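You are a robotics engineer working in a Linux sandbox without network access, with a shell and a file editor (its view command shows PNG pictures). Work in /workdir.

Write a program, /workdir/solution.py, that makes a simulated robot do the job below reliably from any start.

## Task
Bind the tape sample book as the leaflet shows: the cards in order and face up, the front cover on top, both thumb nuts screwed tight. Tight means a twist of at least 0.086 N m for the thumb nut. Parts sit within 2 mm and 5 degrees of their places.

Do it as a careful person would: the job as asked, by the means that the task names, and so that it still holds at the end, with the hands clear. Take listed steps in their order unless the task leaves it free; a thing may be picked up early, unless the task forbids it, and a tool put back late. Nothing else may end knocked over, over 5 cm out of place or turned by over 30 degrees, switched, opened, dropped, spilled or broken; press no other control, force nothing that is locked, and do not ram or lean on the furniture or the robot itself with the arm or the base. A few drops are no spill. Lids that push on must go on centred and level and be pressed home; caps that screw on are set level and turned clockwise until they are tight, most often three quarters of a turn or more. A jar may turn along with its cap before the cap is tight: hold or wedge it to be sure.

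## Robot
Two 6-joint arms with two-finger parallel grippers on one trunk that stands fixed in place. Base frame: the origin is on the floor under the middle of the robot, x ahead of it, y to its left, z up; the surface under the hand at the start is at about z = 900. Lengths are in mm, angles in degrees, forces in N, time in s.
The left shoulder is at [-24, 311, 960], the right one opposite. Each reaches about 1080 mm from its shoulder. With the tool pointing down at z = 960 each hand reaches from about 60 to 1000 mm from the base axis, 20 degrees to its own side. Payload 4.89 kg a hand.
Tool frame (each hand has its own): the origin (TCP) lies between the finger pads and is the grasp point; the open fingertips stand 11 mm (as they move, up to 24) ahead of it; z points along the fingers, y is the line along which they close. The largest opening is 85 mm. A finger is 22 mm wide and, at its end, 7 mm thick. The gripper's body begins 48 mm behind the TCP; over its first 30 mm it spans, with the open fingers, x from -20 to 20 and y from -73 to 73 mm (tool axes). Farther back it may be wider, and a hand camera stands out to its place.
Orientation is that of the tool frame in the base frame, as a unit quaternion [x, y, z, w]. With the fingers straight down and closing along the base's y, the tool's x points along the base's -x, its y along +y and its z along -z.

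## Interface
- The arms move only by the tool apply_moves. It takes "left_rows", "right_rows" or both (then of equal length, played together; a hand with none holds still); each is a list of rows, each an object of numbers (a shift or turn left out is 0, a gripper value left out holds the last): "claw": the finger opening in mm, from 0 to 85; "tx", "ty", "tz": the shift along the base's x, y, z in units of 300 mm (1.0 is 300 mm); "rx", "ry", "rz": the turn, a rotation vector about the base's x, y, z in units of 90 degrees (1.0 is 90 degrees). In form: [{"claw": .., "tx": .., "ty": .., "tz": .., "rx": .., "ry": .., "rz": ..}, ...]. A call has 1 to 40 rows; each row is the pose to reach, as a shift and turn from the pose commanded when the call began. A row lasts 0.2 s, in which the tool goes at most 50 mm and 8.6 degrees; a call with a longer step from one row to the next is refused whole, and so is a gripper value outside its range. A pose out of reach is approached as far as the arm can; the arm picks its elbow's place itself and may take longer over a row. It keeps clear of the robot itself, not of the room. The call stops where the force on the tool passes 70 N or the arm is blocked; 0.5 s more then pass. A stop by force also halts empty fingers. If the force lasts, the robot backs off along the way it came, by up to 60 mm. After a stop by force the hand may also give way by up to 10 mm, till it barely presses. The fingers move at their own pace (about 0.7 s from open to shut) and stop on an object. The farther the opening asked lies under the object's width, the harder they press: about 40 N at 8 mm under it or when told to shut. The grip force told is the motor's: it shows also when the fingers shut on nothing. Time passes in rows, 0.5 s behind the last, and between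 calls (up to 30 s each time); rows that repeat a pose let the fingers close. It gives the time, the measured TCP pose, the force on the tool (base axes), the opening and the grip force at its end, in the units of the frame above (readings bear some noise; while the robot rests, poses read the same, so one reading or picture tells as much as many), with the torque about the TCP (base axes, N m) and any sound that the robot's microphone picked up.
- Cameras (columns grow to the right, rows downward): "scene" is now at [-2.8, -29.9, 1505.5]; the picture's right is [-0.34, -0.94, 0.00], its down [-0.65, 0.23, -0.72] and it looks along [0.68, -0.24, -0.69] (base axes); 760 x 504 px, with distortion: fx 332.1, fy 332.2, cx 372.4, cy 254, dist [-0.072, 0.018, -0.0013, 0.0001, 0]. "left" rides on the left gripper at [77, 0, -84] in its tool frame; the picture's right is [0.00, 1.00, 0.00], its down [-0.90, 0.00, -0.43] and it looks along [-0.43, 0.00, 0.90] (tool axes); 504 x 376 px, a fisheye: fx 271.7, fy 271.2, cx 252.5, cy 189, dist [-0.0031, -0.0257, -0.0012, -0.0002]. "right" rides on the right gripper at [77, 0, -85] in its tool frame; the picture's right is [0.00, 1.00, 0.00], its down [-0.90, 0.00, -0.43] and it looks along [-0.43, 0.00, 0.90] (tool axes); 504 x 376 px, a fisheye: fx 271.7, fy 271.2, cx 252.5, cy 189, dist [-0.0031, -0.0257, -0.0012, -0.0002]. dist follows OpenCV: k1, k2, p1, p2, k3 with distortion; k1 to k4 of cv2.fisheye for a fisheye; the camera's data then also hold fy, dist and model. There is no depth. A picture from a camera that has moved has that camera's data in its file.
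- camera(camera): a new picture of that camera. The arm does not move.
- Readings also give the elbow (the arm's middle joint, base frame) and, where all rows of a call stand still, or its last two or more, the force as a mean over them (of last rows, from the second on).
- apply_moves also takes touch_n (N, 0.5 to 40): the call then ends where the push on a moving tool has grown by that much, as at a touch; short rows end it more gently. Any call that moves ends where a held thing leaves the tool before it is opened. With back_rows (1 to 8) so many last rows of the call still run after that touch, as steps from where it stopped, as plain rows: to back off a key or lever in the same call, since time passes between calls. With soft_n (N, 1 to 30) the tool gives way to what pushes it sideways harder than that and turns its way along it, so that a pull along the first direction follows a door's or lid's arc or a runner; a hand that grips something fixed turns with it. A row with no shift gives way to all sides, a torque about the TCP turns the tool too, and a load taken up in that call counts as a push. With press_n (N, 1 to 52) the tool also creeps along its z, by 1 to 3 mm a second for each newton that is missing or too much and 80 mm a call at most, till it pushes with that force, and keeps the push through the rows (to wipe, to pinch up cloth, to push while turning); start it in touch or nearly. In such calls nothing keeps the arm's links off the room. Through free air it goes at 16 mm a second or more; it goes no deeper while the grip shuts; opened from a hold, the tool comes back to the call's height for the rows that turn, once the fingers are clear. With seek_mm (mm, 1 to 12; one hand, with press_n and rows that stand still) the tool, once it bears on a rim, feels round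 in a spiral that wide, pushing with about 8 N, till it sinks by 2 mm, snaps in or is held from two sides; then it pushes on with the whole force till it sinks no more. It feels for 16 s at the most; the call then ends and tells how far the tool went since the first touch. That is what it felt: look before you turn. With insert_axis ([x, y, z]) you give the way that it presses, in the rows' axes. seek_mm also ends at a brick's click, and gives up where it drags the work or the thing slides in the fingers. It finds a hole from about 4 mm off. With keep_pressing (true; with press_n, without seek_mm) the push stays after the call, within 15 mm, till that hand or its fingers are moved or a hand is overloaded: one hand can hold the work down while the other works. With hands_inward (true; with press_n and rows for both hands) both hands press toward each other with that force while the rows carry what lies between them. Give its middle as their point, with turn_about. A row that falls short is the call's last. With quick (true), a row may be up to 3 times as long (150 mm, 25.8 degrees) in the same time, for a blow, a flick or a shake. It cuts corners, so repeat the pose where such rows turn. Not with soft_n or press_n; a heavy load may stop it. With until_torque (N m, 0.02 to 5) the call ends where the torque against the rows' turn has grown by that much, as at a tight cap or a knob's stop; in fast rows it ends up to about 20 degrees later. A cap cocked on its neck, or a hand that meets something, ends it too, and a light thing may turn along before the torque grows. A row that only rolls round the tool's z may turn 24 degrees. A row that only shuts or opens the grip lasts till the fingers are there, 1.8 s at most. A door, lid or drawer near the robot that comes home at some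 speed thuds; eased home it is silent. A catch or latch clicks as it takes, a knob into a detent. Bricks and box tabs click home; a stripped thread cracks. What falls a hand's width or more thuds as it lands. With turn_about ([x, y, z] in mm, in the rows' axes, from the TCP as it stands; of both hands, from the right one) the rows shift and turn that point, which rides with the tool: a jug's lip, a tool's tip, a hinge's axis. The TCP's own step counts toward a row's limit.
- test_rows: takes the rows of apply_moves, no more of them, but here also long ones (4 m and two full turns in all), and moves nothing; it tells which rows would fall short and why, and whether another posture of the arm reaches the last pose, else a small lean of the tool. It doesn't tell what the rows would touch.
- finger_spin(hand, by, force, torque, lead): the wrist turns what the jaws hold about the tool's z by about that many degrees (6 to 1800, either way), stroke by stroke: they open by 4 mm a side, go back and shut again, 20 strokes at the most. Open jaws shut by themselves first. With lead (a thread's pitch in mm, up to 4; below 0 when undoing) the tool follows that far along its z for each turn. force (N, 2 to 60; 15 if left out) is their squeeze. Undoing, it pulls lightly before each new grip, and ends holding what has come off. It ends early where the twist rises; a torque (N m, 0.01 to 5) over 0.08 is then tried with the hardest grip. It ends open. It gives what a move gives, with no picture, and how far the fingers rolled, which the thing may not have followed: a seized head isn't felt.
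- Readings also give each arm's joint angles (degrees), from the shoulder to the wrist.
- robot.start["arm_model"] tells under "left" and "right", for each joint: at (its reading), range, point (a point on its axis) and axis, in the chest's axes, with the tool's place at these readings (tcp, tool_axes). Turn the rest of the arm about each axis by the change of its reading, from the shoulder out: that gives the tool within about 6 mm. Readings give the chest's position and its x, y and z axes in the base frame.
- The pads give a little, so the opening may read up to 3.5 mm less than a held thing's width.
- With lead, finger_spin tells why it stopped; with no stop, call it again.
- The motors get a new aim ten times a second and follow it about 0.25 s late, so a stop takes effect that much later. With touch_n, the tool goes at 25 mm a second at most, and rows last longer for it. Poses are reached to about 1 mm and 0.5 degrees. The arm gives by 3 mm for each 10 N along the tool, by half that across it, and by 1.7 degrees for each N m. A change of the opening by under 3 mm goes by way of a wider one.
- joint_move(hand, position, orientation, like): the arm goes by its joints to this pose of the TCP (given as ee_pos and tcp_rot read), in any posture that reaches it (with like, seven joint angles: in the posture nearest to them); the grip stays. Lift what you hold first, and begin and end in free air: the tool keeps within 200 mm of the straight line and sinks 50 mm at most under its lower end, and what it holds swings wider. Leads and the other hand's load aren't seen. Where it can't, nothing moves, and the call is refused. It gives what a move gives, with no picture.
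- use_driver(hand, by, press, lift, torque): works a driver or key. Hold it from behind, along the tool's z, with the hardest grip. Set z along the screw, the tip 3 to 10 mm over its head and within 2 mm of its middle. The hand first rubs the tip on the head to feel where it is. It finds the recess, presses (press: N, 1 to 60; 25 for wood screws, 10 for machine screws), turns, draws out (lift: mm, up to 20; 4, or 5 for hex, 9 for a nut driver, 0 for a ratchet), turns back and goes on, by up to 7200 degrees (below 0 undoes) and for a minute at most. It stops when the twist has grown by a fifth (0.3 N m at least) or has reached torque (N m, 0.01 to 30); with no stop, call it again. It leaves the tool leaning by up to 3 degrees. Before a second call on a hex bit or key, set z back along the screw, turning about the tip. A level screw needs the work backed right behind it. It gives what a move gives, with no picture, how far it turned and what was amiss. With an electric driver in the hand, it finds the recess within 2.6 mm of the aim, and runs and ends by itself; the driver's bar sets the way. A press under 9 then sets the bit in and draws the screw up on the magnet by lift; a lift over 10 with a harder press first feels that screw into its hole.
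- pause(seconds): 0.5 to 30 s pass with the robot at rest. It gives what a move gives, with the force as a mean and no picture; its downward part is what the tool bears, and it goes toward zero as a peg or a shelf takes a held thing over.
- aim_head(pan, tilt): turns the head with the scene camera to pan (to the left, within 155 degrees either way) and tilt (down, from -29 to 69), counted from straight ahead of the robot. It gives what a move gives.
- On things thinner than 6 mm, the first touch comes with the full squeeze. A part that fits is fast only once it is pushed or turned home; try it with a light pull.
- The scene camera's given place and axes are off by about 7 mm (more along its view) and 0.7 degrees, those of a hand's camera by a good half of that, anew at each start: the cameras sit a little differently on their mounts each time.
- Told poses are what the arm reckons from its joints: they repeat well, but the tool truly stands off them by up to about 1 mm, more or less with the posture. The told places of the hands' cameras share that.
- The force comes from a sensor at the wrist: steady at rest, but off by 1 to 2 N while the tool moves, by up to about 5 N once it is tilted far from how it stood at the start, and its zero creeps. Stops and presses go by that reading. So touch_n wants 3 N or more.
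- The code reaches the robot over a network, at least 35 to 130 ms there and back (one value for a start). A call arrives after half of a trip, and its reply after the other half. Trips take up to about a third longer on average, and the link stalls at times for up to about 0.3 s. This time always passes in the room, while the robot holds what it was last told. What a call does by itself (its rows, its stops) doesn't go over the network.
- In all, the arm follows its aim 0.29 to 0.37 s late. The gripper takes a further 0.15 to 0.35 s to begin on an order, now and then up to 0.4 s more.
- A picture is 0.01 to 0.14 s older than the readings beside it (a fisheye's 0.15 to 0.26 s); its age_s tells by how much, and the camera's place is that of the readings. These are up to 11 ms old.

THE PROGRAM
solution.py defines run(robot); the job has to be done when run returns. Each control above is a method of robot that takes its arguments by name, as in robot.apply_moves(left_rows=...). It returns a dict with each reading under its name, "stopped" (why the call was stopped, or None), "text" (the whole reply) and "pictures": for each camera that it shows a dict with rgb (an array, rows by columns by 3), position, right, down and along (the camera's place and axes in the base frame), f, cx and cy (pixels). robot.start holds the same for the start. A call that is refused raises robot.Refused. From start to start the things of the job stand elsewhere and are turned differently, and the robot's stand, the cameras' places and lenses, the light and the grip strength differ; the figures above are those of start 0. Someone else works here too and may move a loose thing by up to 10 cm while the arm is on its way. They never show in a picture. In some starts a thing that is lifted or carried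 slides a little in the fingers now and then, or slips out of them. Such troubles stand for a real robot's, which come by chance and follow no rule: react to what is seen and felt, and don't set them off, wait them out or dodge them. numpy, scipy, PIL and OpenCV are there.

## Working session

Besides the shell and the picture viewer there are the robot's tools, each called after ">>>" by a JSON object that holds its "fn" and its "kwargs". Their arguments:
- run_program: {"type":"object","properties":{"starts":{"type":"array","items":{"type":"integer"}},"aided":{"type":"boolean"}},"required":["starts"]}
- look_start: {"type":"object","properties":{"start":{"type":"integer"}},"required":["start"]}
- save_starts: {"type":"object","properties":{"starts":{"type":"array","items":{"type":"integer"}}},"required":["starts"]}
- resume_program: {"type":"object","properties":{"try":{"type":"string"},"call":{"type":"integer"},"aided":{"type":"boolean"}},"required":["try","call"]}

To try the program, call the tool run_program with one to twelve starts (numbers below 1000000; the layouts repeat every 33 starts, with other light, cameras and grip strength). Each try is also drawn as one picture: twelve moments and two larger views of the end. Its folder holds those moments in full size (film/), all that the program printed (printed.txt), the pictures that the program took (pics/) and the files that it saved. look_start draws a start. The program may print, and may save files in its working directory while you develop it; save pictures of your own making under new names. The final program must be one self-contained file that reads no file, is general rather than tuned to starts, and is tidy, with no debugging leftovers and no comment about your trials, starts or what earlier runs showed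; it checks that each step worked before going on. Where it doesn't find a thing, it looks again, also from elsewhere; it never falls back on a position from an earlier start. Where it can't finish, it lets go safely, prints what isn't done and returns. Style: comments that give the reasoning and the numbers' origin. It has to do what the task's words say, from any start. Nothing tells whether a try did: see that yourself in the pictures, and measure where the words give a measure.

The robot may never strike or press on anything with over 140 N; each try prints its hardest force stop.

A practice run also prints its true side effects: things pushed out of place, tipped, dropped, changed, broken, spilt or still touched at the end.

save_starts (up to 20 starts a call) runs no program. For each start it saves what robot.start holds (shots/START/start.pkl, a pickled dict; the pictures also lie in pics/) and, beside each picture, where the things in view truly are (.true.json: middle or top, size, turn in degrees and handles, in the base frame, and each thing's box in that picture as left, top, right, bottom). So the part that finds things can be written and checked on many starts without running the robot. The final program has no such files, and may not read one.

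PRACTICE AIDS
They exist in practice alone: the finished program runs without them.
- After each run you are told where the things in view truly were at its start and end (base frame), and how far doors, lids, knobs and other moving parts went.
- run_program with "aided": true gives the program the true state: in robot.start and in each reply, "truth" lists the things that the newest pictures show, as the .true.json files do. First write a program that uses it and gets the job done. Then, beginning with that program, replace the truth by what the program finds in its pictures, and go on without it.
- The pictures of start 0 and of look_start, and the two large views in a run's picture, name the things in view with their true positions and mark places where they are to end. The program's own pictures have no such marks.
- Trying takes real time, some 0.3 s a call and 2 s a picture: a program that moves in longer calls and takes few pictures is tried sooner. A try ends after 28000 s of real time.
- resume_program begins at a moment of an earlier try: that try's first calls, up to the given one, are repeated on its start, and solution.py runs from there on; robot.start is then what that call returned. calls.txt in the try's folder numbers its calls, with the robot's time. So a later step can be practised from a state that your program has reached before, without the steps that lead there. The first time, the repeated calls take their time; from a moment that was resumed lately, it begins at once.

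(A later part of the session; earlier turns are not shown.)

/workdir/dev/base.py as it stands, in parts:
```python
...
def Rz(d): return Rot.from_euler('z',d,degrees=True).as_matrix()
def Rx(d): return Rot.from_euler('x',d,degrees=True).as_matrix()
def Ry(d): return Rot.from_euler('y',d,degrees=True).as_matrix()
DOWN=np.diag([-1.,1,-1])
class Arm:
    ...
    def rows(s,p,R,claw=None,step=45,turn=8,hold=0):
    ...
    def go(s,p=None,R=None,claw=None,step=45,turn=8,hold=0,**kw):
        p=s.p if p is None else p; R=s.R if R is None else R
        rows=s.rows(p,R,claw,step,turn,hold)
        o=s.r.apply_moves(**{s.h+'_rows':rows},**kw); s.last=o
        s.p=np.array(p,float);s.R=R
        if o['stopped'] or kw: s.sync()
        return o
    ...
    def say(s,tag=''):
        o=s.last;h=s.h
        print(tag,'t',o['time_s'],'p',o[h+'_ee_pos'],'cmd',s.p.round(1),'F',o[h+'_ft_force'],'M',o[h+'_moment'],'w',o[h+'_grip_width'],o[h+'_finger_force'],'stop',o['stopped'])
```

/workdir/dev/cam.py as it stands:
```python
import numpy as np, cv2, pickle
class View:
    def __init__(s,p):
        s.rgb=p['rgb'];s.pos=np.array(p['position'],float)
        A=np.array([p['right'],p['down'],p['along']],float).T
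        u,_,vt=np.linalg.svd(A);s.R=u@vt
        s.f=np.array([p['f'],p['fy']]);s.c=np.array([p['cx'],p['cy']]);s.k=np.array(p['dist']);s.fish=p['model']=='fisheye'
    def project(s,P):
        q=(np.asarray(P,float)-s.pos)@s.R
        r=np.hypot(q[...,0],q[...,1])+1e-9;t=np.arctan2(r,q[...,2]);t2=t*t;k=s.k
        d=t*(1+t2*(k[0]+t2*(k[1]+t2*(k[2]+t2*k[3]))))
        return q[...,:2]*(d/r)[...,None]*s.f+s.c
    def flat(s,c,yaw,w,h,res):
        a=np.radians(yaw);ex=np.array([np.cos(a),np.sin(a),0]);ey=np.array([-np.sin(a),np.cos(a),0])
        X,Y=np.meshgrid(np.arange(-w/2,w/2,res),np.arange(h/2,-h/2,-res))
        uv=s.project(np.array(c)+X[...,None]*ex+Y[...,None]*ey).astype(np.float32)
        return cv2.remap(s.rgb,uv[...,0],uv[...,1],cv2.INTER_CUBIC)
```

View /workdir/pics/m.png

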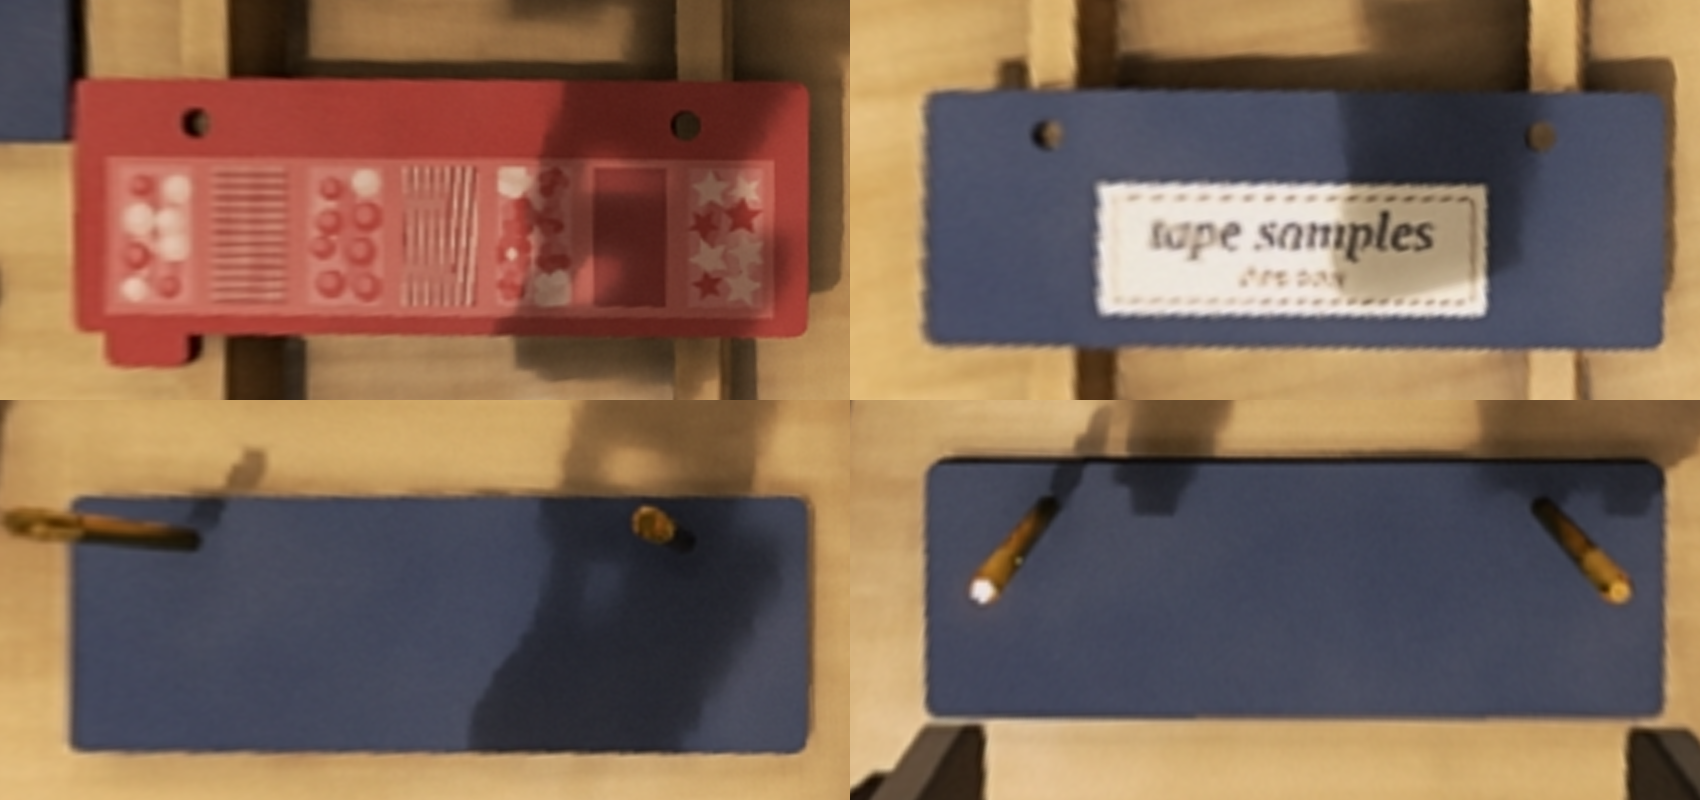

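View /workdir/pics/m2.png

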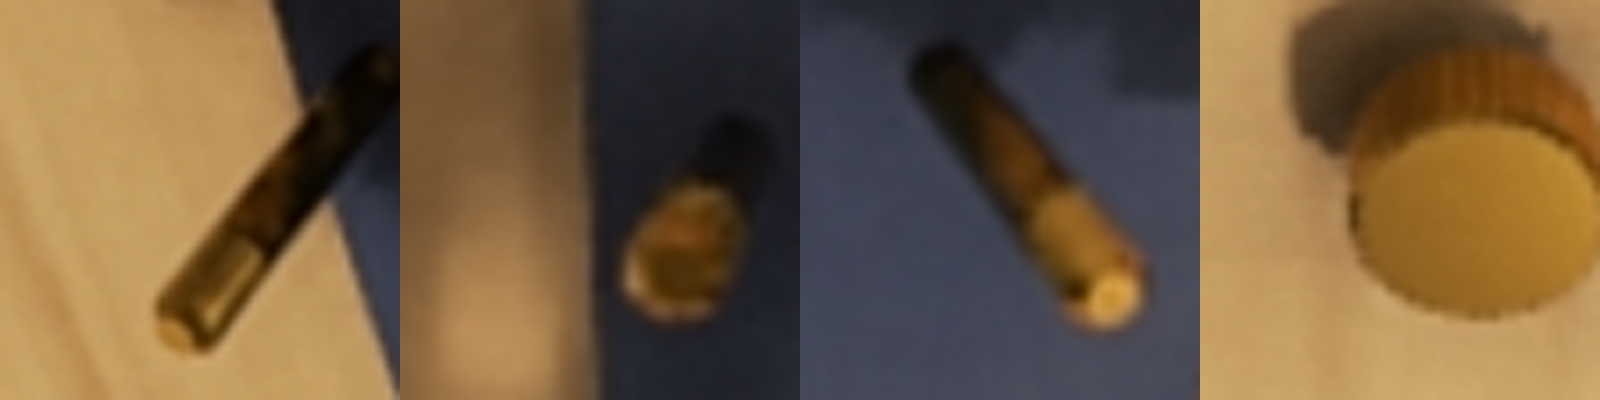

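```bash
cd /workdir; cat > dev/st.py <<'E'
import sys;sys.path.insert(0,'dev')
from cam import *
import json
def truth(s):
    T={}
    for c in ['scene','right','left']:
        for t in json.load(open(f'shots/{s}/pics/000_{c}.true.json'))['things']: T[t['name']]=t
    return T
tiles=[]
for s in range(33):
    d=pickle.load(open(f'shots/{s}/start.pkl','rb'));T=truth(s)
    p=d['pictures']['scene'];v=View(p)
    c=np.array(T['sample book leaflet']['centre']) if 'sample book leaflet' in T else np.array([590,-644 if s==5 else -694,1033.])
    up=np.array([0,-193,265.])/328
    X,Y=np.meshgrid(np.arange(215,-215,-1.8),np.arange(170,-170,-1.8))
    P=c+X[...,None]*np.array([1,0,0])+Y[...,None]*up
    q=(P-v.pos)@v.R
    uv,_=cv2.projectPoints(q.reshape(-1,3),np.zeros(3),np.zeros(3),np.array([[v.f[0],0,v.c[0]],[0,v.f[1],v.c[1]],[0,0,1]]),v.k)
    uv=uv.reshape(*X.shape,2).astype(np.float32)
    tiles.append(cv2.remap(v.rgb,uv[...,0],uv[...,1],cv2.INTER_CUBIC))
    r=d['pictures']['right'];print(s,r['f'],r['fy'],r['cx'],r['cy'],r['dist'],r['rgb'].shape) if s<6 else 0
tiles+= [tiles[0]*0]*2
cv2.imwrite('pics/m.png',np.vstack([np.hstack(tiles[i:i+7]) for i in range(0,35,7)])[:,:,::-1])
E
python3 dev/st.py
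```

```text
0 271.7 271.2 252.5 189.0 [-0.0031 -0.0257 -0.0012 -0.0002] (376, 504, 3)
1 271.7 271.2 252.5 189.0 [-0.0031 -0.0257 -0.0012 -0.0002] (376, 504, 3)
2 271.7 271.2 252.5 189.0 [-0.0031 -0.0257 -0.0012 -0.0002] (376, 504, 3)
3 271.7 271.2 252.5 189.0 [-0.0031 -0.0257 -0.0012 -0.0002] (376, 504, 3)
4 271.7 271.2 252.5 189.0 [-0.0031 -0.0257 -0.0012 -0.0002] (376, 504, 3)
5 271.7 271.2 252.5 189.0 [-0.0031 -0.0257 -0.0012 -0.0002] (376, 504, 3)
```

View /workdir/pics/m.png

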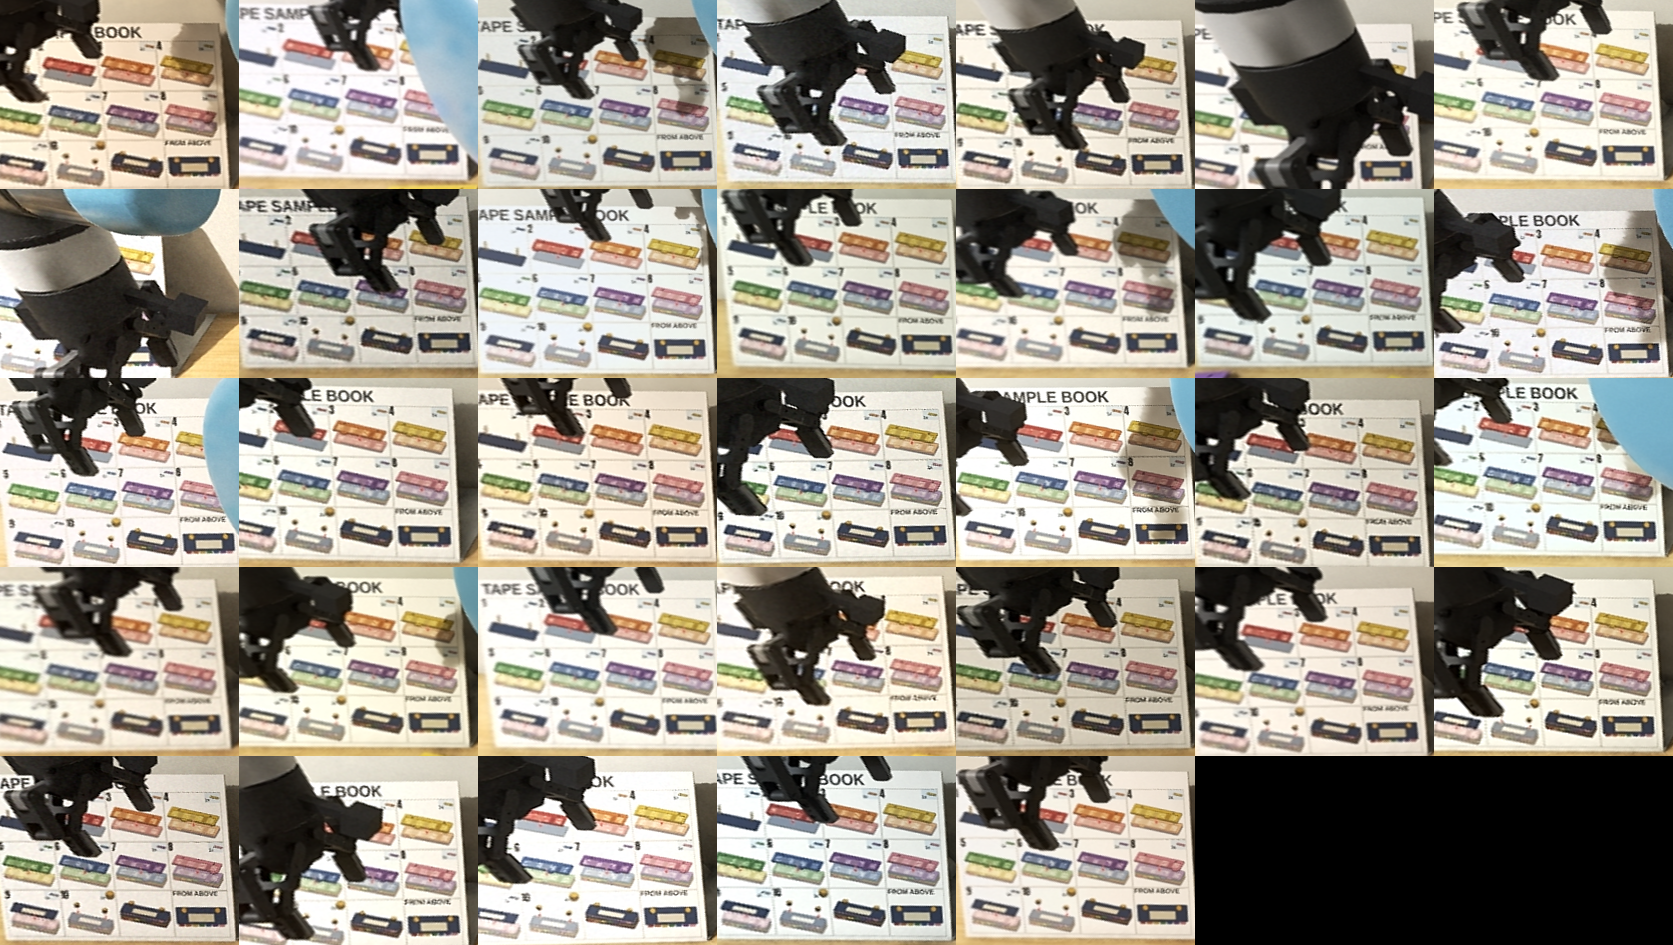

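```bash
cd /workdir; cat > dev/exp2.py <<'E'
def run(robot):
    a=Arm(robot,'right'); l=Arm(robot,'left')
    D=[];known={}
    def note(o):
        for t in o.get('truth',[]):
            k=t['name']
            if k in('thumb nut','card rest'):
                L=known.setdefault(k,[])
                L[:]=[u for u in L if np.linalg.norm(np.subtract(u['centre'],t['centre']))>15]+[t]
            else:
                if k in known and np.linalg.norm(np.subtract(known[k]['centre'],t['centre']))>2: print('MOVED',a.last['time_s'],known[k],t)
                known[k]=t
    def shot(n):
        o=robot.camera(camera='right'); note(o)
        D.append(dict(name=n,pic=o['pictures']['right'],truth=o['truth'],p=a.last['right_ee_pos'],q=a.last['right_tcp_rot'],j=a.last['right_joint angles'],w=a.last['right_grip_width']))
    note(robot.start)
    l.go([330,330,1200])
    a.go([a.p[0],a.p[1],max(a.p[2],1200)],DOWN)
    a.go([400,-300,1200],DOWN)
    for x,t in ((360,0),(520,0),(680,0),(830,-10)):
        a.go([x,-300,1130],Ry(t)@DOWN,hold=1);shot(f's{x}')
    c=np.array(known['back cover']['centre']);yaw=known['back cover']['yaw']
    for y in (-90,0,90):
        a.go([c[0],c[1],1020],Rz(y)@DOWN,hold=1);shot(f'c{y}')
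    psi=(yaw+90)%180-90
    a.go([c[0],c[1],980],Rz(psi)@DOWN,hold=1);shot('b980')
    a.go([c[0],c[1],930],Rz(psi)@DOWN,hold=1);shot('b930')
    a.go([c[0],c[1],980],Rz(psi)@DOWN)
    for i,t in enumerate(list(known['thumb nut'])):
        c=t['centre'];a.go([c[0],c[1],980],DOWN);a.go([c[0]+25,c[1],965],DOWN,hold=1);shot(f'n{i}')
        a.go([c[0],c[1],980],DOWN)
    for n in ['yellow swatch card','orange swatch card','front cover']:
        t=known[n];c=t['centre'];R=Rz(t['yaw']-180)@(Ry(-10) if c[0]>860 else np.eye(3))@DOWN
        a.go([c[0],c[1],965],R,hold=1);shot(n.split()[0]);a.say(n)
    a.go([600,-250,1000],DOWN)
    o=robot.test_rows(right_rows=[dict(tx=x/300) for x in (200,250,280,300,330,400)]);print({k:v for k,v in o.items() if k!='truth'})
    o=robot.test_rows(right_rows=[dict(rz=x/90) for x in (80,160,170,175,180,190)]);print({k:v for k,v in o.items() if k!='truth'})
    pickle.dump(D,open('D.pkl','wb'))
E
cat dev/base.py dev/exp2.py > solution.py
```

```text
(no output)
```

>>> {"fn": "run_program", "kwargs": {"starts": [0,7,30,24], "aided": true}}

```text
start 0: the program ran to its end; ended at 42 s after 39 calls; force stops 0; side effects: none; picture: runs/005_start0/film.png
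truly, at the start (base frame, mm): back cover middle [640.0, -270.0, 918.0], turned 180.0 degrees; red swatch card middle [472.0, -224.0, 915.0], turned 179.0 degrees; orange swatch card middle [813.0, -302.0, 915.0], turned 168.0 degrees; yellow swatch card middle [468.0, -400.0, 915.0], turned 179.0 degrees; green swatch card middle [850.0, -130.0, 915.0], turned 168.0 degrees; blue swatch card middle [474.0, -136.0, 915.0], turned 179.0 degrees; purple swatch card middle [794.0, -388.0, 915.0], turned 168.0 degrees; pink swatch card middle [470.0, -312.0, 915.0], turned 179.0 degrees; front cover middle [831.0, -219.0, 916.0], turned 168.0 degrees; thumb nut middle [598.0, -206.0, 906.0], turned 157.0 degrees; thumb nut middle [676.0, -137.0, 906.0], turned 100.0 degrees; sample book leaflet middle [638.0, -548.0, 1033.0], turned -180.0 degrees; card rest middle [471.0, -269.0, 907.0], turned 179.0 degrees; card rest middle [822.0, -259.0, 907.0], turned 168.0 degrees; top drawer middle [550.0, -275.0, 779.0], slid to 0.0 (shut 0.0, open 475.0)
truly, at the end (base frame, mm): back cover middle [640.0, -270.0, 918.0], turned 180.0 degrees; red swatch card middle [472.0, -224.0, 915.0], turned 179.0 degrees; orange swatch card middle [813.0, -302.0, 915.0], turned 168.0 degrees; yellow swatch card middle [468.0, -400.0, 915.0], turned 179.0 degrees; green swatch card middle [850.0, -130.0, 915.0], turned 168.0 degrees; blue swatch card middle [474.0, -136.0, 915.0], turned 179.0 degrees; purple swatch card middle [794.0, -388.0, 915.0], turned 168.0 degrees; pink swatch card middle [470.0, -312.0, 915.0], turned 179.0 degrees; front cover middle [831.0, -219.0, 916.0], turned 168.0 degrees; thumb nut middle [598.0, -206.0, 906.0], turned 157.0 degrees; thumb nut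 middle [676.0, -137.0, 906.0], turned 100.0 degrees; card rest middle [471.0, -269.0, 907.0], turned 179.0 degrees; top drawer middle [550.0, -275.0, 779.0], slid to 0.0 (shut 0.0, open 475.0); card rest middle [822.0, -259.0, 907.0], turned 168.0 degrees; sample book leaflet middle [638.0, -548.0, 1033.0], turned -180.0 degrees; second drawer middle [550.0, -275.0, 635.0], slid to 0.0 (shut 0.0, open 475.0)
truly, parts that move: top drawer slides from 0 (shut) to 475 (open) mm: 0 at the start, 0 to 0 on the way, 0 at the end; second drawer slides from 0 (shut) to 475 (open) mm: 0 at the start, 0 to 0 on the way, 0 at the end
yellow swatch card t 36.0 p [467.8, -399.9, 964.6] cmd [ 468. -400.  965.] F [0.3, 0.3, -0.2] M [-0.03, 0.06, -0.02] w 85.3 0.1 stop None
orange swatch card t 38.5 p [812.7, -302.1, 964.4] cmd [ 813. -302.  965.] F [0.3, -0.5, -0.9] M [0.08, 0.06, -0.02] w 85.3 0.0 stop None
front cover t 39.8 p [830.9, -218.7, 964.6] cmd [ 831. -219.  965.] F [0.3, -0.1, -0.4] M [0.02, 0.04, -0.01] w 85.3 0.1 stop None
{'stopped': None, 'text': 'right hand would fall short: row 5, 6 (row 5: joint 3 at its end (1 is at the shoulder); short by 9.0 mm and 0.0 degrees; no clear posture reaches the last pose from here)', 'right hand would fall short': 'row 5, 6 (row 5: joint 3 at its end (1 is at the shoulder); short by 9.0 mm and 0.0 degrees; no clear posture reaches the last pose from here)', 'pictures': {}}
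{'stopped': None, 'text': 'right hand would fall short: row 6 (row 6: joint 6 at its end (1 is at the shoulder); short by 2.0 mm and 11.0 degrees; another posture of the arm reaches the last pose)', 'right hand would fall short': 'row 6 (row 6: joint 6 at its end (1 is at the shoulder); short by 2.0 mm and 11.0 degrees; another posture of the arm reaches the last pose)', 'pictures': {}}

start 7: the program ran to its end; ended at 43 s after 39 calls; force stops 0; side effects: none; picture: runs/005_start7/film.png
truly, at the start (base frame, mm): back cover middle [594.0, -460.0, 918.0], turned 166.0 degrees; red swatch card middle [313.0, -346.0, 915.0], turned -171.0 degrees; orange swatch card middle [811.0, -427.0, 915.0], turned 178.0 degrees; yellow swatch card middle [340.0, -520.0, 915.0], turned -171.0 degrees; green swatch card middle [818.0, -252.0, 915.0], turned 178.0 degrees; blue swatch card middle [299.0, -259.0, 915.0], turned -171.0 degrees; purple swatch card middle [808.0, -515.0, 915.0], turned 178.0 degrees; pink swatch card middle [326.0, -433.0, 915.0], turned -171.0 degrees; front cover middle [815.0, -343.0, 916.0], turned 178.0 degrees; thumb nut middle [633.0, -314.0, 906.0], turned 164.0 degrees; thumb nut middle [506.0, -318.0, 906.0], turned -78.0 degrees; card rest middle [320.0, -390.0, 907.0], turned -171.0 degrees; top drawer middle [500.0, -425.0, 779.0], slid to 0.0 (shut 0.0, open 475.0)
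truly, at the end (base frame, mm): back cover middle [594.0, -460.0, 918.0], turned 166.0 degrees; red swatch card middle [313.0, -346.0, 915.0], turned -171.0 degrees; orange swatch card middle [811.0, -427.0, 915.0], turned 178.0 degrees; yellow swatch card middle [340.0, -520.0, 915.0], turned -171.0 degrees; green swatch card middle [818.0, -252.0, 915.0], turned 178.0 degrees; blue swatch card middle [299.0, -259.0, 915.0], turned -171.0 degrees; purple swatch card middle [808.0, -515.0, 915.0], turned 178.0 degrees; pink swatch card middle [326.0, -433.0, 915.0], turned -171.0 degrees; front cover middle [815.0, -343.0, 916.0], turned 178.0 degrees; thumb nut middle [633.0, -314.0, 906.0], turned 164.0 degrees; thumb nut middle [506.0, -318.0, 906.0], turned -78.0 degrees; card rest middle [813.0, -384.0, 907.0], turned 178.0 degrees; top drawer middle [500.0, -425.0, 779.0], slid to 0.0 (shut 0.0, open 475.0); card rest middle [320.0, -390.0, 907.0], turned -171.0 degrees; second drawer middle [500.0, -425.0, 635.0], slid to 0.0 (shut 0.0, open 475.0); sample book leaflet middle [712.0, -691.0, 1033.0], turned -180.0 degrees
truly, parts that move: top drawer slides from 0 (shut) to 475 (open) mm: 0 at the start, 0 to 0 on the way, 0 at the end; second drawer slides from 0 (shut) to 475 (open) mm: 0 at the start, 0 to 0 on the way, 0 at the end
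yellow swatch card t 35.9 p [391.5, -455.7, 969.6] cmd [ 391.5 -455.7  969.6] F [0.3, -0.1, 0.0] M [0.04, 0.03, 0.02] w 85.0 0.0 stop stopped in row 6 (right hand): the arm was blocked; the commanded pose is now the measured one
orange swatch card t 39.6 p [810.2, -428.6, 963.4] cmd [ 811. -427.  965.] F [-0.3, 0.2, -0.1] M [-0.01, -0.05, -0.01] w 85.0 0.1 stop None
front cover t 40.9 p [813.6, -344.0, 963.4] cmd [ 815. -343.  965.] F [0.3, -0.1, 0.3] M [0.02, 0.03, 0.0] w 85.0 0.0 stop None
{'stopped': None, 'text': 'right hand would fall short: row 5, 6 (row 5: joint 3 at its end (1 is at the shoulder); short by 7.0 mm and 0.0 degrees; no clear posture reaches the last pose from here)', 'right hand would fall short': 'row 5, 6 (row 5: joint 3 at its end (1 is at the shoulder); short by 7.0 mm and 0.0 degrees; no clear posture reaches the last pose from here)', 'pictures': {}}
{'stopped': None, 'text': 'right hand would fall short: row 6 (row 6: joint 6 at its end (1 is at the shoulder); short by 2.0 mm and 11.0 degrees; another posture of the arm reaches the last pose)', 'right hand would fall short': 'row 6 (row 6: joint 6 at its end (1 is at the shoulder); short by 2.0 mm and 11.0 degrees; another posture of the arm reaches the last pose)', 'pictures': {}}

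start 30: the program ran to its end; ended at 45 s after 39 calls; force stops 0; side effects: none; picture: runs/005_start30/film.png
truly, at the start (base frame, mm): back cover middle [647.0, -336.0, 918.0], turned 97.0 degrees; red swatch card middle [513.0, -259.0, 915.0], turned 167.0 degrees; orange swatch card middle [848.0, -349.0, 915.0], turned -174.0 degrees; yellow swatch card middle [473.0, -430.0, 915.0], turned 167.0 degrees; green swatch card middle [831.0, -174.0, 915.0], turned -174.0 degrees; blue swatch card middle [533.0, -173.0, 915.0], turned 167.0 degrees; purple swatch card middle [856.0, -436.0, 915.0], turned -174.0 degrees; pink swatch card middle [493.0, -345.0, 915.0], turned 167.0 degrees; front cover middle [839.0, -265.0, 916.0], turned -174.0 degrees; thumb nut middle [719.0, -278.0, 906.0], turned -104.0 degrees; thumb nut middle [732.0, -320.0, 906.0], turned -150.0 degrees; card rest middle [503.0, -302.0, 907.0], turned 167.0 degrees; sample book leaflet middle [679.0, -599.0, 1033.0], turned -179.0 degrees
truly, at the end (base frame, mm): back cover middle [647.0, -336.0, 918.0], turned 97.0 degrees; red swatch card middle [513.0, -259.0, 915.0], turned 167.0 degrees; orange swatch card middle [848.0, -349.0, 915.0], turned -174.0 degrees; yellow swatch card middle [473.0, -430.0, 915.0], turned 167.0 degrees; green swatch card middle [831.0, -174.0, 915.0], turned -174.0 degrees; blue swatch card middle [533.0, -173.0, 915.0], turned 167.0 degrees; purple swatch card middle [856.0, -436.0, 915.0], turned -174.0 degrees; pink swatch card middle [493.0, -345.0, 915.0], turned 167.0 degrees; front cover middle [839.0, -265.0, 916.0], turned -174.0 degrees; thumb nut middle [719.0, -278.0, 906.0], turned -104.0 degrees; thumb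 nut middle [732.0, -320.0, 906.0], turned -150.0 degrees; card rest middle [503.0, -302.0, 907.0], turned 167.0 degrees; top drawer middle [600.0, -325.0, 779.0], slid to 0.0 (shut 0.0, open 475.0); card rest middle [843.0, -306.0, 907.0], turned -174.0 degrees; sample book leaflet middle [679.0, -599.0, 1033.0], turned -179.0 degrees; second drawer middle [600.0, -325.0, 635.0], slid to 0.0 (shut 0.0, open 475.0)
truly, parts that move: top drawer slides from 0 (shut) to 475 (open) mm: 0 at the start, 0 to 0 on the way, 0 at the end; second drawer slides from 0 (shut) to 475 (open) mm: 0 at the start, 0 to 0 on the way, 0 at the end
yellow swatch card t 38.8 p [473.4, -429.7, 965.2] cmd [ 473. -430.  965.] F [0.1, 0.5, 0.4] M [-0.06, 0.02, -0.01] w 85.3 0.0 stop None
orange swatch card t 41.5 p [847.8, -348.7, 964.1] cmd [ 848. -349.  965.] F [-0.2, -0.4, 0.2] M [0.05, -0.04, -0.01] w 85.3 0.1 stop None
front cover t 43.1 p [838.7, -264.5, 965.2] cmd [ 839. -265.  965.] F [0.0, 0.0, 0.1] M [0.01, -0.01, 0.0] w 85.3 0.1 stop None
{'stopped': None, 'text': 'right hand would fall short: row 5, 6 (row 5: joint 3 at its end (1 is at the shoulder); short by 9.0 mm and 0.0 degrees; no clear posture reaches the last pose from here)', 'right hand would fall short': 'row 5, 6 (row 5: joint 3 at its end (1 is at the shoulder); short by 9.0 mm and 0.0 degrees; no clear posture reaches the last pose from here)', 'pictures': {}}
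{'stopped': None, 'text': 'right hand would fall short: row 6 (row 6: joint 6 at its end (1 is at the shoulder); short by 2.0 mm and 11.0 degrees; another posture of the arm reaches the last pose)', 'right hand would fall short': 'row 6 (row 6: joint 6 at its end (1 is at the shoulder); short by 2.0 mm and 11.0 degrees; another posture of the arm reaches the last pose)', 'pictures': {}}

start 24: the program ran to its end; ended at 44 s after 39 calls; force stops 0; side effects: none; picture: runs/005_start24/film.png
truly, at the start (base frame, mm): back cover middle [661.0, -369.0, 918.0], turned -146.0 degrees; red swatch card middle [463.0, -312.0, 915.0], turned 172.0 degrees; orange swatch card middle [912.0, -392.0, 915.0], turned 162.0 degrees; yellow swatch card middle [440.0, -486.0, 915.0], turned 172.0 degrees; green swatch card middle [967.0, -225.0, 915.0], turned 162.0 degrees; blue swatch card middle [475.0, -225.0, 915.0], turned 172.0 degrees; purple swatch card middle [884.0, -476.0, 915.0], turned 162.0 degrees; pink swatch card middle [451.0, -399.0, 915.0], turned 172.0 degrees; front cover middle [939.0, -312.0, 916.0], turned 162.0 degrees; thumb nut middle [748.0, -228.0, 906.0], turned -161.0 degrees; thumb nut middle [763.0, -267.0, 906.0], turned -152.0 degrees; card rest middle [457.0, -356.0, 907.0], turned 172.0 degrees; sample book leaflet middle [665.0, -646.0, 1033.0], turned -179.0 degrees; top drawer middle [600.0, -375.0, 779.0], slid to 0.0 (shut 0.0, open 475.0)
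truly, at the end (base frame, mm): back cover middle [661.0, -369.0, 918.0], turned -146.0 degrees; red swatch card middle [463.0, -312.0, 915.0], turned 172.0 degrees; orange swatch card middle [912.0, -392.0, 915.0], turned 162.0 degrees; yellow swatch card middle [440.0, -486.0, 915.0], turned 172.0 degrees; green swatch card middle [967.0, -225.0, 915.0], turned 162.0 degrees; blue swatch card middle [475.0, -225.0, 915.0], turned 172.0 degrees; purple swatch card middle [884.0, -476.0, 915.0], turned 162.0 degrees; pink swatch card middle [451.0, -399.0, 915.0], turned 172.0 degrees; front cover middle [939.0, -312.0, 916.0], turned 162.0 degrees; thumb nut middle [748.0, -228.0, 906.0], turned -161.0 degrees; thumb nut middle [763.0, -267.0, 906.0], turned -152.0 degrees; card rest middle [457.0, -356.0, 907.0], turned 172.0 degrees; top drawer middle [600.0, -375.0, 779.0], slid to 0.0 (shut 0.0, open 475.0); card rest middle [926.0, -351.0, 907.0], turned 162.0 degrees; second drawer middle [600.0, -375.0, 635.0], slid to 0.0 (shut 0.0, open 475.0); sample book leaflet middle [665.0, -646.0, 1033.0], turned -179.0 degrees
truly, parts that move: top drawer slides from 0 (shut) to 475 (open) mm: 0 at the start, 0 to 0 on the way, 0 at the end; second drawer slides from 0 (shut) to 475 (open) mm: 0 at the start, 0 to 0 on the way, 0 at the end
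yellow swatch card t 36.6 p [439.5, -485.7, 964.4] cmd [ 440. -486.  965.] F [0.3, 0.2, 0.4] M [-0.02, 0.03, -0.02] w 85.3 0.1 stop None
orange swatch card t 39.9 p [912.1, -391.6, 964.6] cmd [ 912. -392.  965.] F [0.4, -0.1, -0.2] M [-0.01, 0.02, -0.01] w 85.3 0.0 stop None
front cover t 41.3 p [938.6, -311.3, 964.6] cmd [ 939. -312.  965.] F [0.5, -0.7, 0.0] M [0.08, 0.05, 0.0] w 85.3 0.1 stop None
{'stopped': None, 'text': 'right hand would fall short: row 5, 6 (row 5: joint 3 at its end (1 is at the shoulder); short by 9.0 mm and 0.0 degrees; no clear posture reaches the last pose from here)', 'right hand would fall short': 'row 5, 6 (row 5: joint 3 at its end (1 is at the shoulder); short by 9.0 mm and 0.0 degrees; no clear posture reaches the last pose from here)', 'pictures': {}}
{'stopped': None, 'text': 'right hand would fall short: row 6 (row 6: joint 6 at its end (1 is at the shoulder); short by 2.0 mm and 11.0 degrees; another posture of the arm reaches the last pose)', 'right hand would fall short': 'row 6 (row 6: joint 6 at its end (1 is at the shoulder); short by 2.0 mm and 11.0 degrees; another posture of the arm reaches the last pose)', 'pictures': {}}
```

```bash
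cd /workdir; ls runs/005_start7/film; python3 -c "
import pickle,cv2,numpy as np,glob
D=pickle.load(open('runs/005_start7/D.pkl','rb'))
for d in D: print(d['name'],d['p'],d['j'])
f=sorted(glob.glob('runs/005_start7/film/*.png'))
ims=[cv2.imread(x) for x in f[8:10]];print(ims[0].shape)
cv2.imwrite('pics/m.png',np.hstack(ims))
"
```

```text
00_0s.png
01_6s.png
02_6s.png
03_11s.png
04_18s.png
05_24s.png
06_24s.png
07_30s.png
08_36s.png
09_41s.png
10_41s.png
11_43s.png
s360 [360.2, -299.4, 1129.6] [-2.6, -27.5, 0.0, 112.5, 85.0, 90.0, -2.6]
s520 [520.3, -299.5, 1130.0] [-1.7, -4.8, 0.0, 96.5, 91.7, 90.0, -1.7]
s680 [680.0, -299.9, 1130.1] [-1.3, 17.1, 0.0, 72.0, 89.2, 90.0, -1.3]
s830 [830.0, -300.2, 1129.7] [-1.1, 34.0, 0.0, 50.4, 94.2, 89.7, -1.1]
c-90 [593.7, -459.9, 1020.0] [-18.8, 6.1, 0.0, 101.8, 107.9, 90.0, 71.3]
c0 [593.8, -459.8, 1019.9] [-18.8, 6.1, 0.0, 101.7, 107.8, 89.9, -18.7]
c90 [593.9, -459.9, 1020.1] [-18.7, 6.2, 0.0, 101.6, 107.6, 90.1, -108.7]
b980 [594.1, -459.8, 979.9] [-18.8, 8.2, 0.0, 105.7, 113.8, 89.9, -4.8]
b930 [593.8, -459.7, 929.8] [-18.8, 11.4, 0.0, 110.0, 121.4, 89.9, -4.9]
n0 [657.8, -313.9, 964.9] [-2.7, 18.3, 0.0, 95.3, 113.5, 90.0, -2.5]
n1 [531.6, -317.5, 964.6] [-3.9, 2.0, 0.0, 115.0, 116.9, 90.0, -3.7]
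yellow [391.5, -455.7, 969.6] [-30.2, -22.1, 0.0, 133.5, 111.4, 89.5, -36.5]
orange [810.2, -428.6, 963.4] [-11.0, 37.3, 0.0, 66.3, 103.4, 89.8, -9.1]
front [813.6, -344.0, 963.4] [-4.5, 38.4, 0.0, 64.5, 102.7, 89.9, -2.6]
(400, 640, 3)
```

View /workdir/runs/005_start7/film.png

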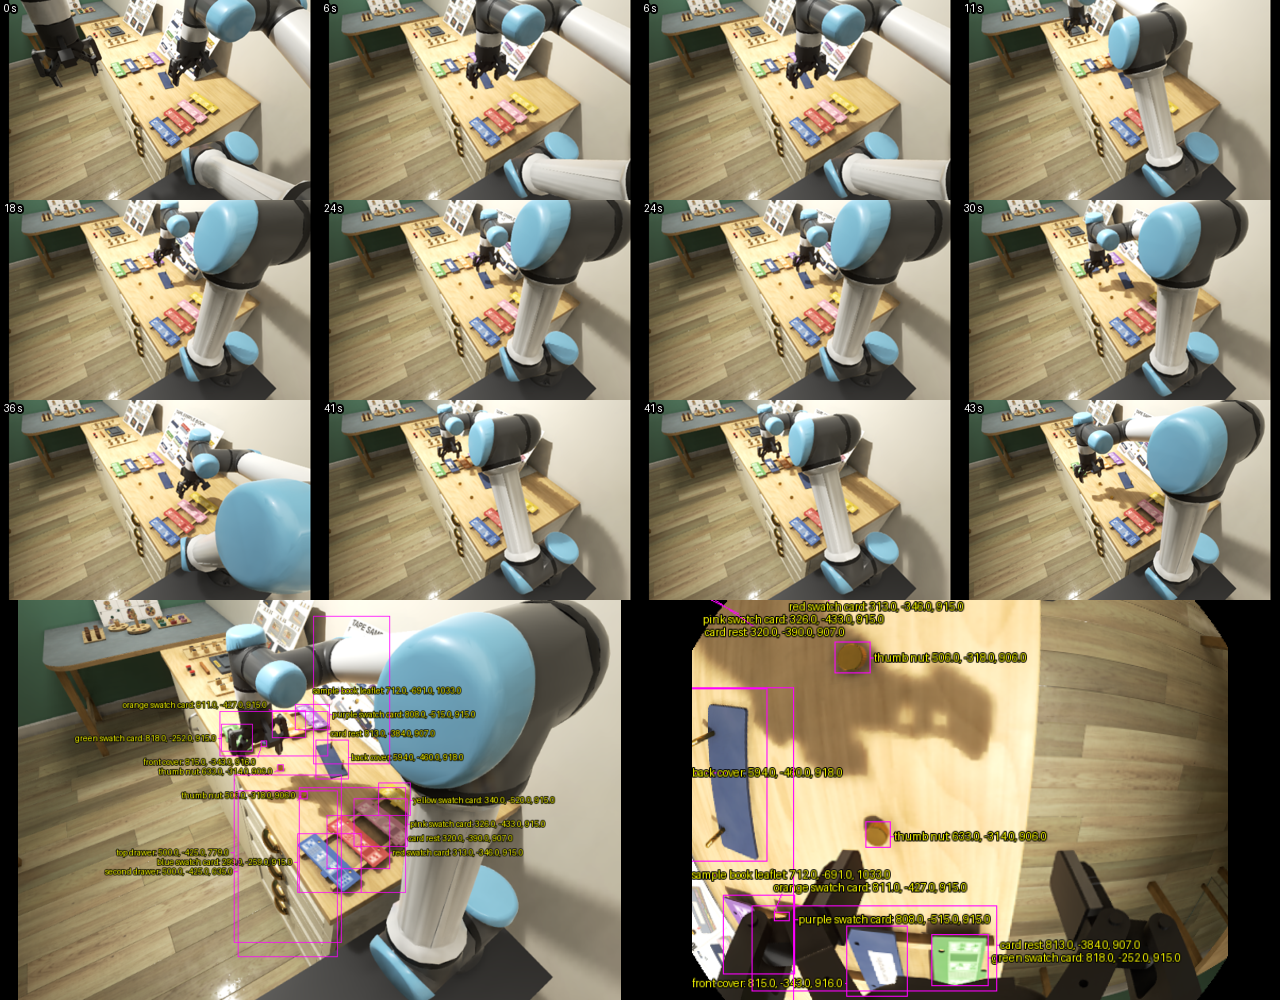

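```bash
cd /workdir; cat > dev/exp3.py <<'E'
def run(robot):
    a=Arm(robot,'right'); l=Arm(robot,'left')
    l.go([330,330,1200])
    a.go([a.p[0],a.p[1],max(a.p[2],1200)],DOWN)
    a.go([500,-350,1000],DOWN)
    def test(p,R):
        o=robot.test_rows(right_rows=a.rows(p,R)); return o['text']
    for z in (935,1000):
      for y in (-150,-260,-350,-440,-530,-600):
        print(z,y,test([200,y,z],DOWN)[:230])
    for tl in (10,20):
        print('tilt',tl,test([200,-530,935],Ry(tl)@DOWN)[:230])
    for p,R in (([340,-520,965],Rz(9)@DOWN),([303,-525,945],Rz(-11)@DOWN),([321,-439,945],Rz(-11)@DOWN),([299,-259,945],Rz(9)@DOWN)):
        a.go([500,-350,1000],DOWN)
        print(test(p,R)[:200])
        a.go(p,R,step=20);a.say();print(a.last['right_joint angles'],a.last['right_elbow'])
E
cat dev/base.py dev/exp3.py > solution.py
```

```text
(no output)
```

>>> {"fn": "run_program", "kwargs": {"starts": [7], "aided": true}}

```text
start 7: the program ran to its end; ended at 22 s after 29 calls; force stops 0; side effects: none; picture: runs/006_start7/film.png
truly, at the start (base frame, mm): back cover middle [594.0, -460.0, 918.0], turned 166.0 degrees; red swatch card middle [313.0, -346.0, 915.0], turned -171.0 degrees; orange swatch card middle [811.0, -427.0, 915.0], turned 178.0 degrees; yellow swatch card middle [340.0, -520.0, 915.0], turned -171.0 degrees; green swatch card middle [818.0, -252.0, 915.0], turned 178.0 degrees; blue swatch card middle [299.0, -259.0, 915.0], turned -171.0 degrees; purple swatch card middle [808.0, -515.0, 915.0], turned 178.0 degrees; pink swatch card middle [326.0, -433.0, 915.0], turned -171.0 degrees; front cover middle [815.0, -343.0, 916.0], turned 178.0 degrees; thumb nut middle [633.0, -314.0, 906.0], turned 164.0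 degrees; thumb nut middle [506.0, -318.0, 906.0], turned -78.0 degrees; card rest middle [320.0, -390.0, 907.0], turned -171.0 degrees; top drawer middle [500.0, -425.0, 779.0], slid to 0.0 (shut 0.0, open 475.0)
truly, at the end (base frame, mm): back cover middle [594.0, -460.0, 918.0], turned 166.0 degrees; red swatch card middle [313.0, -346.0, 915.0], turned -171.0 degrees; orange swatch card middle [811.0, -427.0, 915.0], turned 178.0 degrees; yellow swatch card middle [340.0, -520.0, 915.0], turned -171.0 degrees; green swatch card middle [818.0, -252.0, 915.0], turned 178.0 degrees; blue swatch card middle [299.0, -259.0, 915.0], turned -171.0 degrees; purple swatch card middle [808.0, -515.0, 915.0], turned 178.0 degrees; pink swatch card middle [326.0, -433.0, 915.0], turned -171.0 degrees; front cover middle [815.0, -343.0, 916.0], turned 178.0 degrees; thumb nut middle [633.0, -314.0, 906.0], turned 164.0 degrees; thumb nut middle [506.0, -318.0, 906.0], turned -78.0 degrees; card rest middle [320.0, -390.0, 907.0], turned -171.0 degrees; top drawer middle [500.0, -425.0, 779.0], slid to 0.0 (shut 0.0, open 475.0); second drawer middle [500.0, -425.0, 635.0], slid to 0.0 (shut 0.0, open 475.0)
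truly, parts that move: top drawer slides from 0 (shut) to 475 (open) mm: 0 at the start, 0 to 0 on the way, 0 at the end; second drawer slides from 0 (shut) to 475 (open) mm: 0 at the start, 0 to 0 on the way, 0 at the end
 0.0] degrees abou
935 -530 right hand would fall short: row 7, 8 (row 7: the arm would meet the robot's body; short by 13.0 mm and 0.0 degrees; no clear posture reaches the last pose from here; it does with the tool turned by [0.0, 15.0, 0.0] degrees about 
935 -600 every row is in reach
1000 -150 every row is in reach
1000 -260 every row is in reach
1000 -350 right hand would fall short: row 7 (row 7: the arm would meet the robot's body; short by 17.0 mm and 0.0 degrees; no clear posture reaches the last pose from here; it does with the tool turned by [-15.0, 0.0, 0.0] degrees about th
1000 -440 right hand would fall short: row 7 (row 7: the arm would meet the robot's body; short by 46.0 mm and 0.0 degrees; no clear posture reaches the last pose from here; it does with the tool turned by [-11.0, 11.0, 0.0] degrees about t
1000 -530 right hand would fall short: row 7, 8 (row 7: the arm would meet the robot's body; short by 10.0 mm and 0.0 degrees; no clear posture reaches the last pose from here; it does with the tool turned by [0.0, 15.0, 0.0] degrees about 
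1000 -600 every row is in reach
tilt 10 right hand would fall short: row 8 (row 8: the arm would meet the robot's body; short by 15.0 mm and 0.0 degrees; no clear posture reaches the last pose from here; it does with the tool turned by [-10.0, 11.0, 2.0] degrees about t
tilt 20 every row is in reach
every row is in reach
 t 9.5 p [396.8, -458.0, 977.1] cmd [ 396.8 -458.   977.1] F [0.1, -0.2, 0.1] M [0.0, 0.03, -0.01] w 85.0 0.0 stop stopped in row 10 (right hand): the arm was blocked; the commanded pose is now the measured one
[-30.1, -21.4, 0.0, 131.8, 110.1, 89.6, -35.9] [-71.2, -336.0, 1356.0]
every row is in reach
 t 13.5 p [385.9, -451.4, 967.1] cmd [ 385.9 -451.4  967.1] F [0.1, -0.1, -0.1] M [0.01, 0.01, 0.02] w 85.0 0.1 stop stopped in row 10 (right hand): the arm was blocked; the commanded pose is now the measured one
[-29.9, -23.2, 0.0, 134.4, 111.3, 89.7, -23.8] [-81.1, -330.0, 1350.9]
every row is in reach
 t 17.7 p [345.1, -427.1, 952.2] cmd [ 345.1 -427.1  952.2] F [0.1, 0.9, 0.2] M [-0.1, 0.01, 0.04] w 85.0 0.0 stop stopped in row 11 (right hand): the arm was blocked; the commanded pose is now the measured one
[-29.7, -31.0, 0.0, 140.4, 109.4, 89.7, -20.1] [-127.0, -305.1, 1324.0]
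every row is in reach
 t 22.2 p [297.9, -259.3, 944.4] cmd [ 299. -259.  945.] F [0.0, 0.1, 0.1] M [0.01, 0.01, 0.0] w 85.0 0.1 stop None
[6.3, -29.9, 0.0, 141.2, 111.4, 90.1, -2.8] [-150.9, -436.0, 1328.1]
```

```bash
cd /workdir; cat > dev/exp3.py <<'E'
def run(robot):
    a=Arm(robot,'right'); l=Arm(robot,'left')
    l.go([330,330,1200])
    a.go([a.p[0],a.p[1],max(a.p[2],1200)],DOWN)
    a.go([500,-350,1000],DOWN)
    a.go([470,-495,1000],DOWN);a.say();print(a.last['right_joint angles'])
    robot.aim_head(pan=-65,tilt=60)
    o=robot.camera(camera='scene');pickle.dump(o,open('sc.pkl','wb'))
    l.go([300,100,1100],Rz(90)@DOWN)
    l.go([190,-30,1000],Rx(-50)@Rz(-90)@DOWN) if False else None
    l.go([260,50,1100],Rz(0)@DOWN)
    l.go([260,50,1100],Rz(-90)@DOWN)
    l.go([190,-50,1030],Rx(-40)@Rz(-90)@DOWN);l.say()
    o=robot.camera(camera='left');pickle.dump(o,open('lc.pkl','wb'))
E
sed -i '/Rz(90)@DOWN)$/d; /if False/d' dev/exp3.py; cat dev/base.py dev/exp3.py > solution.py
```

```text
(no output)
```

>>> {"fn": "run_program", "kwargs": {"starts": [7]}}

```text
start 7: the program ran to its end; ended at 15 s after 10 calls; force stops 0; side effects: none; picture: runs/007_start7/film.png
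truly, at the start (base frame, mm): back cover middle [594.0, -460.0, 918.0], turned 166.0 degrees; red swatch card middle [313.0, -346.0, 915.0], turned -171.0 degrees; orange swatch card middle [811.0, -427.0, 915.0], turned 178.0 degrees; yellow swatch card middle [340.0, -520.0, 915.0], turned -171.0 degrees; green swatch card middle [818.0, -252.0, 915.0], turned 178.0 degrees; blue swatch card middle [299.0, -259.0, 915.0], turned -171.0 degrees; purple swatch card middle [808.0, -515.0, 915.0], turned 178.0 degrees; pink swatch card middle [326.0, -433.0, 915.0], turned -171.0 degrees; front cover middle [815.0, -343.0, 916.0], turned 178.0 degrees; thumb nut middle [633.0, -314.0, 906.0], turned 164.0 degrees; thumb nut middle [506.0, -318.0, 906.0], turned -78.0 degrees; card rest middle [320.0, -390.0, 907.0], turned -171.0 degrees; top drawer middle [500.0, -425.0, 779.0], slid to 0.0 (shut 0.0, open 475.0)
truly, at the end (base frame, mm): back cover middle [594.0, -460.0, 918.0], turned 166.0 degrees; red swatch card middle [313.0, -346.0, 915.0], turned -171.0 degrees; orange swatch card middle [811.0, -427.0, 915.0], turned 178.0 degrees; yellow swatch card middle [340.0, -520.0, 915.0], turned -171.0 degrees; green swatch card middle [818.0, -252.0, 915.0], turned 178.0 degrees; blue swatch card middle [299.0, -259.0, 915.0], turned -171.0 degrees; purple swatch card middle [808.0, -515.0, 915.0], turned 178.0 degrees; pink swatch card middle [326.0, -433.0, 915.0], turned -171.0 degrees; front cover middle [815.0, -343.0, 916.0], turned 178.0 degrees; thumb nut middle [633.0, -314.0, 906.0], turned 164.0 degrees; thumb nut middle [506.0, -318.0, 906.0], turned -78.0 degrees; card rest middle [320.0, -390.0, 907.0], turned -171.0 degrees; top drawer middle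 [500.0, -425.0, 779.0], slid to 0.0 (shut 0.0, open 475.0); sample book leaflet middle [712.0, -691.0, 1033.0], turned -180.0 degrees; second drawer middle [500.0, -425.0, 635.0], slid to 0.0 (shut 0.0, open 475.0); card rest middle [813.0, -384.0, 907.0], turned 178.0 degrees
truly, parts that move: top drawer slides from 0 (shut) to 475 (open) mm: 0 at the start, 0 to 0 on the way, 0 at the end; second drawer slides from 0 (shut) to 475 (open) mm: 0 at the start, 0 to 0 on the way, 0 at the end
 t 7.1 p [469.5, -494.9, 1000.2] cmd [ 470. -495. 1000.] F [-0.1, 0.2, 0.1] M [-0.02, -0.02, 0.0] w 85.0 0.1 stop None
[-29.3, -10.0, 0.0, 120.4, 110.4, 89.7, -29.3]
 t 15.3 p [189.3, -49.7, 1030.0] cmd [ 190.  -50. 1030.] F [-0.5, 0.6, 0.1] M [-0.04, -0.07, 0.08] w 85.0 0.0 stop None
```

```bash
cd /workdir; python3 -c "
import pickle,cv2,numpy as np,glob
a=pickle.load(open('runs/007_start7/sc.pkl','rb'))['pictures']['scene']['rgb']
b=pickle.load(open('runs/007_start7/lc.pkl','rb'))['pictures']['left']['rgb'][::-1,::-1]
b=cv2.resize(b,(676,504))
cv2.imwrite('pics/m.png',np.hstack([a,b])[:,:,::-1])
"
```

```text
(no output)
```

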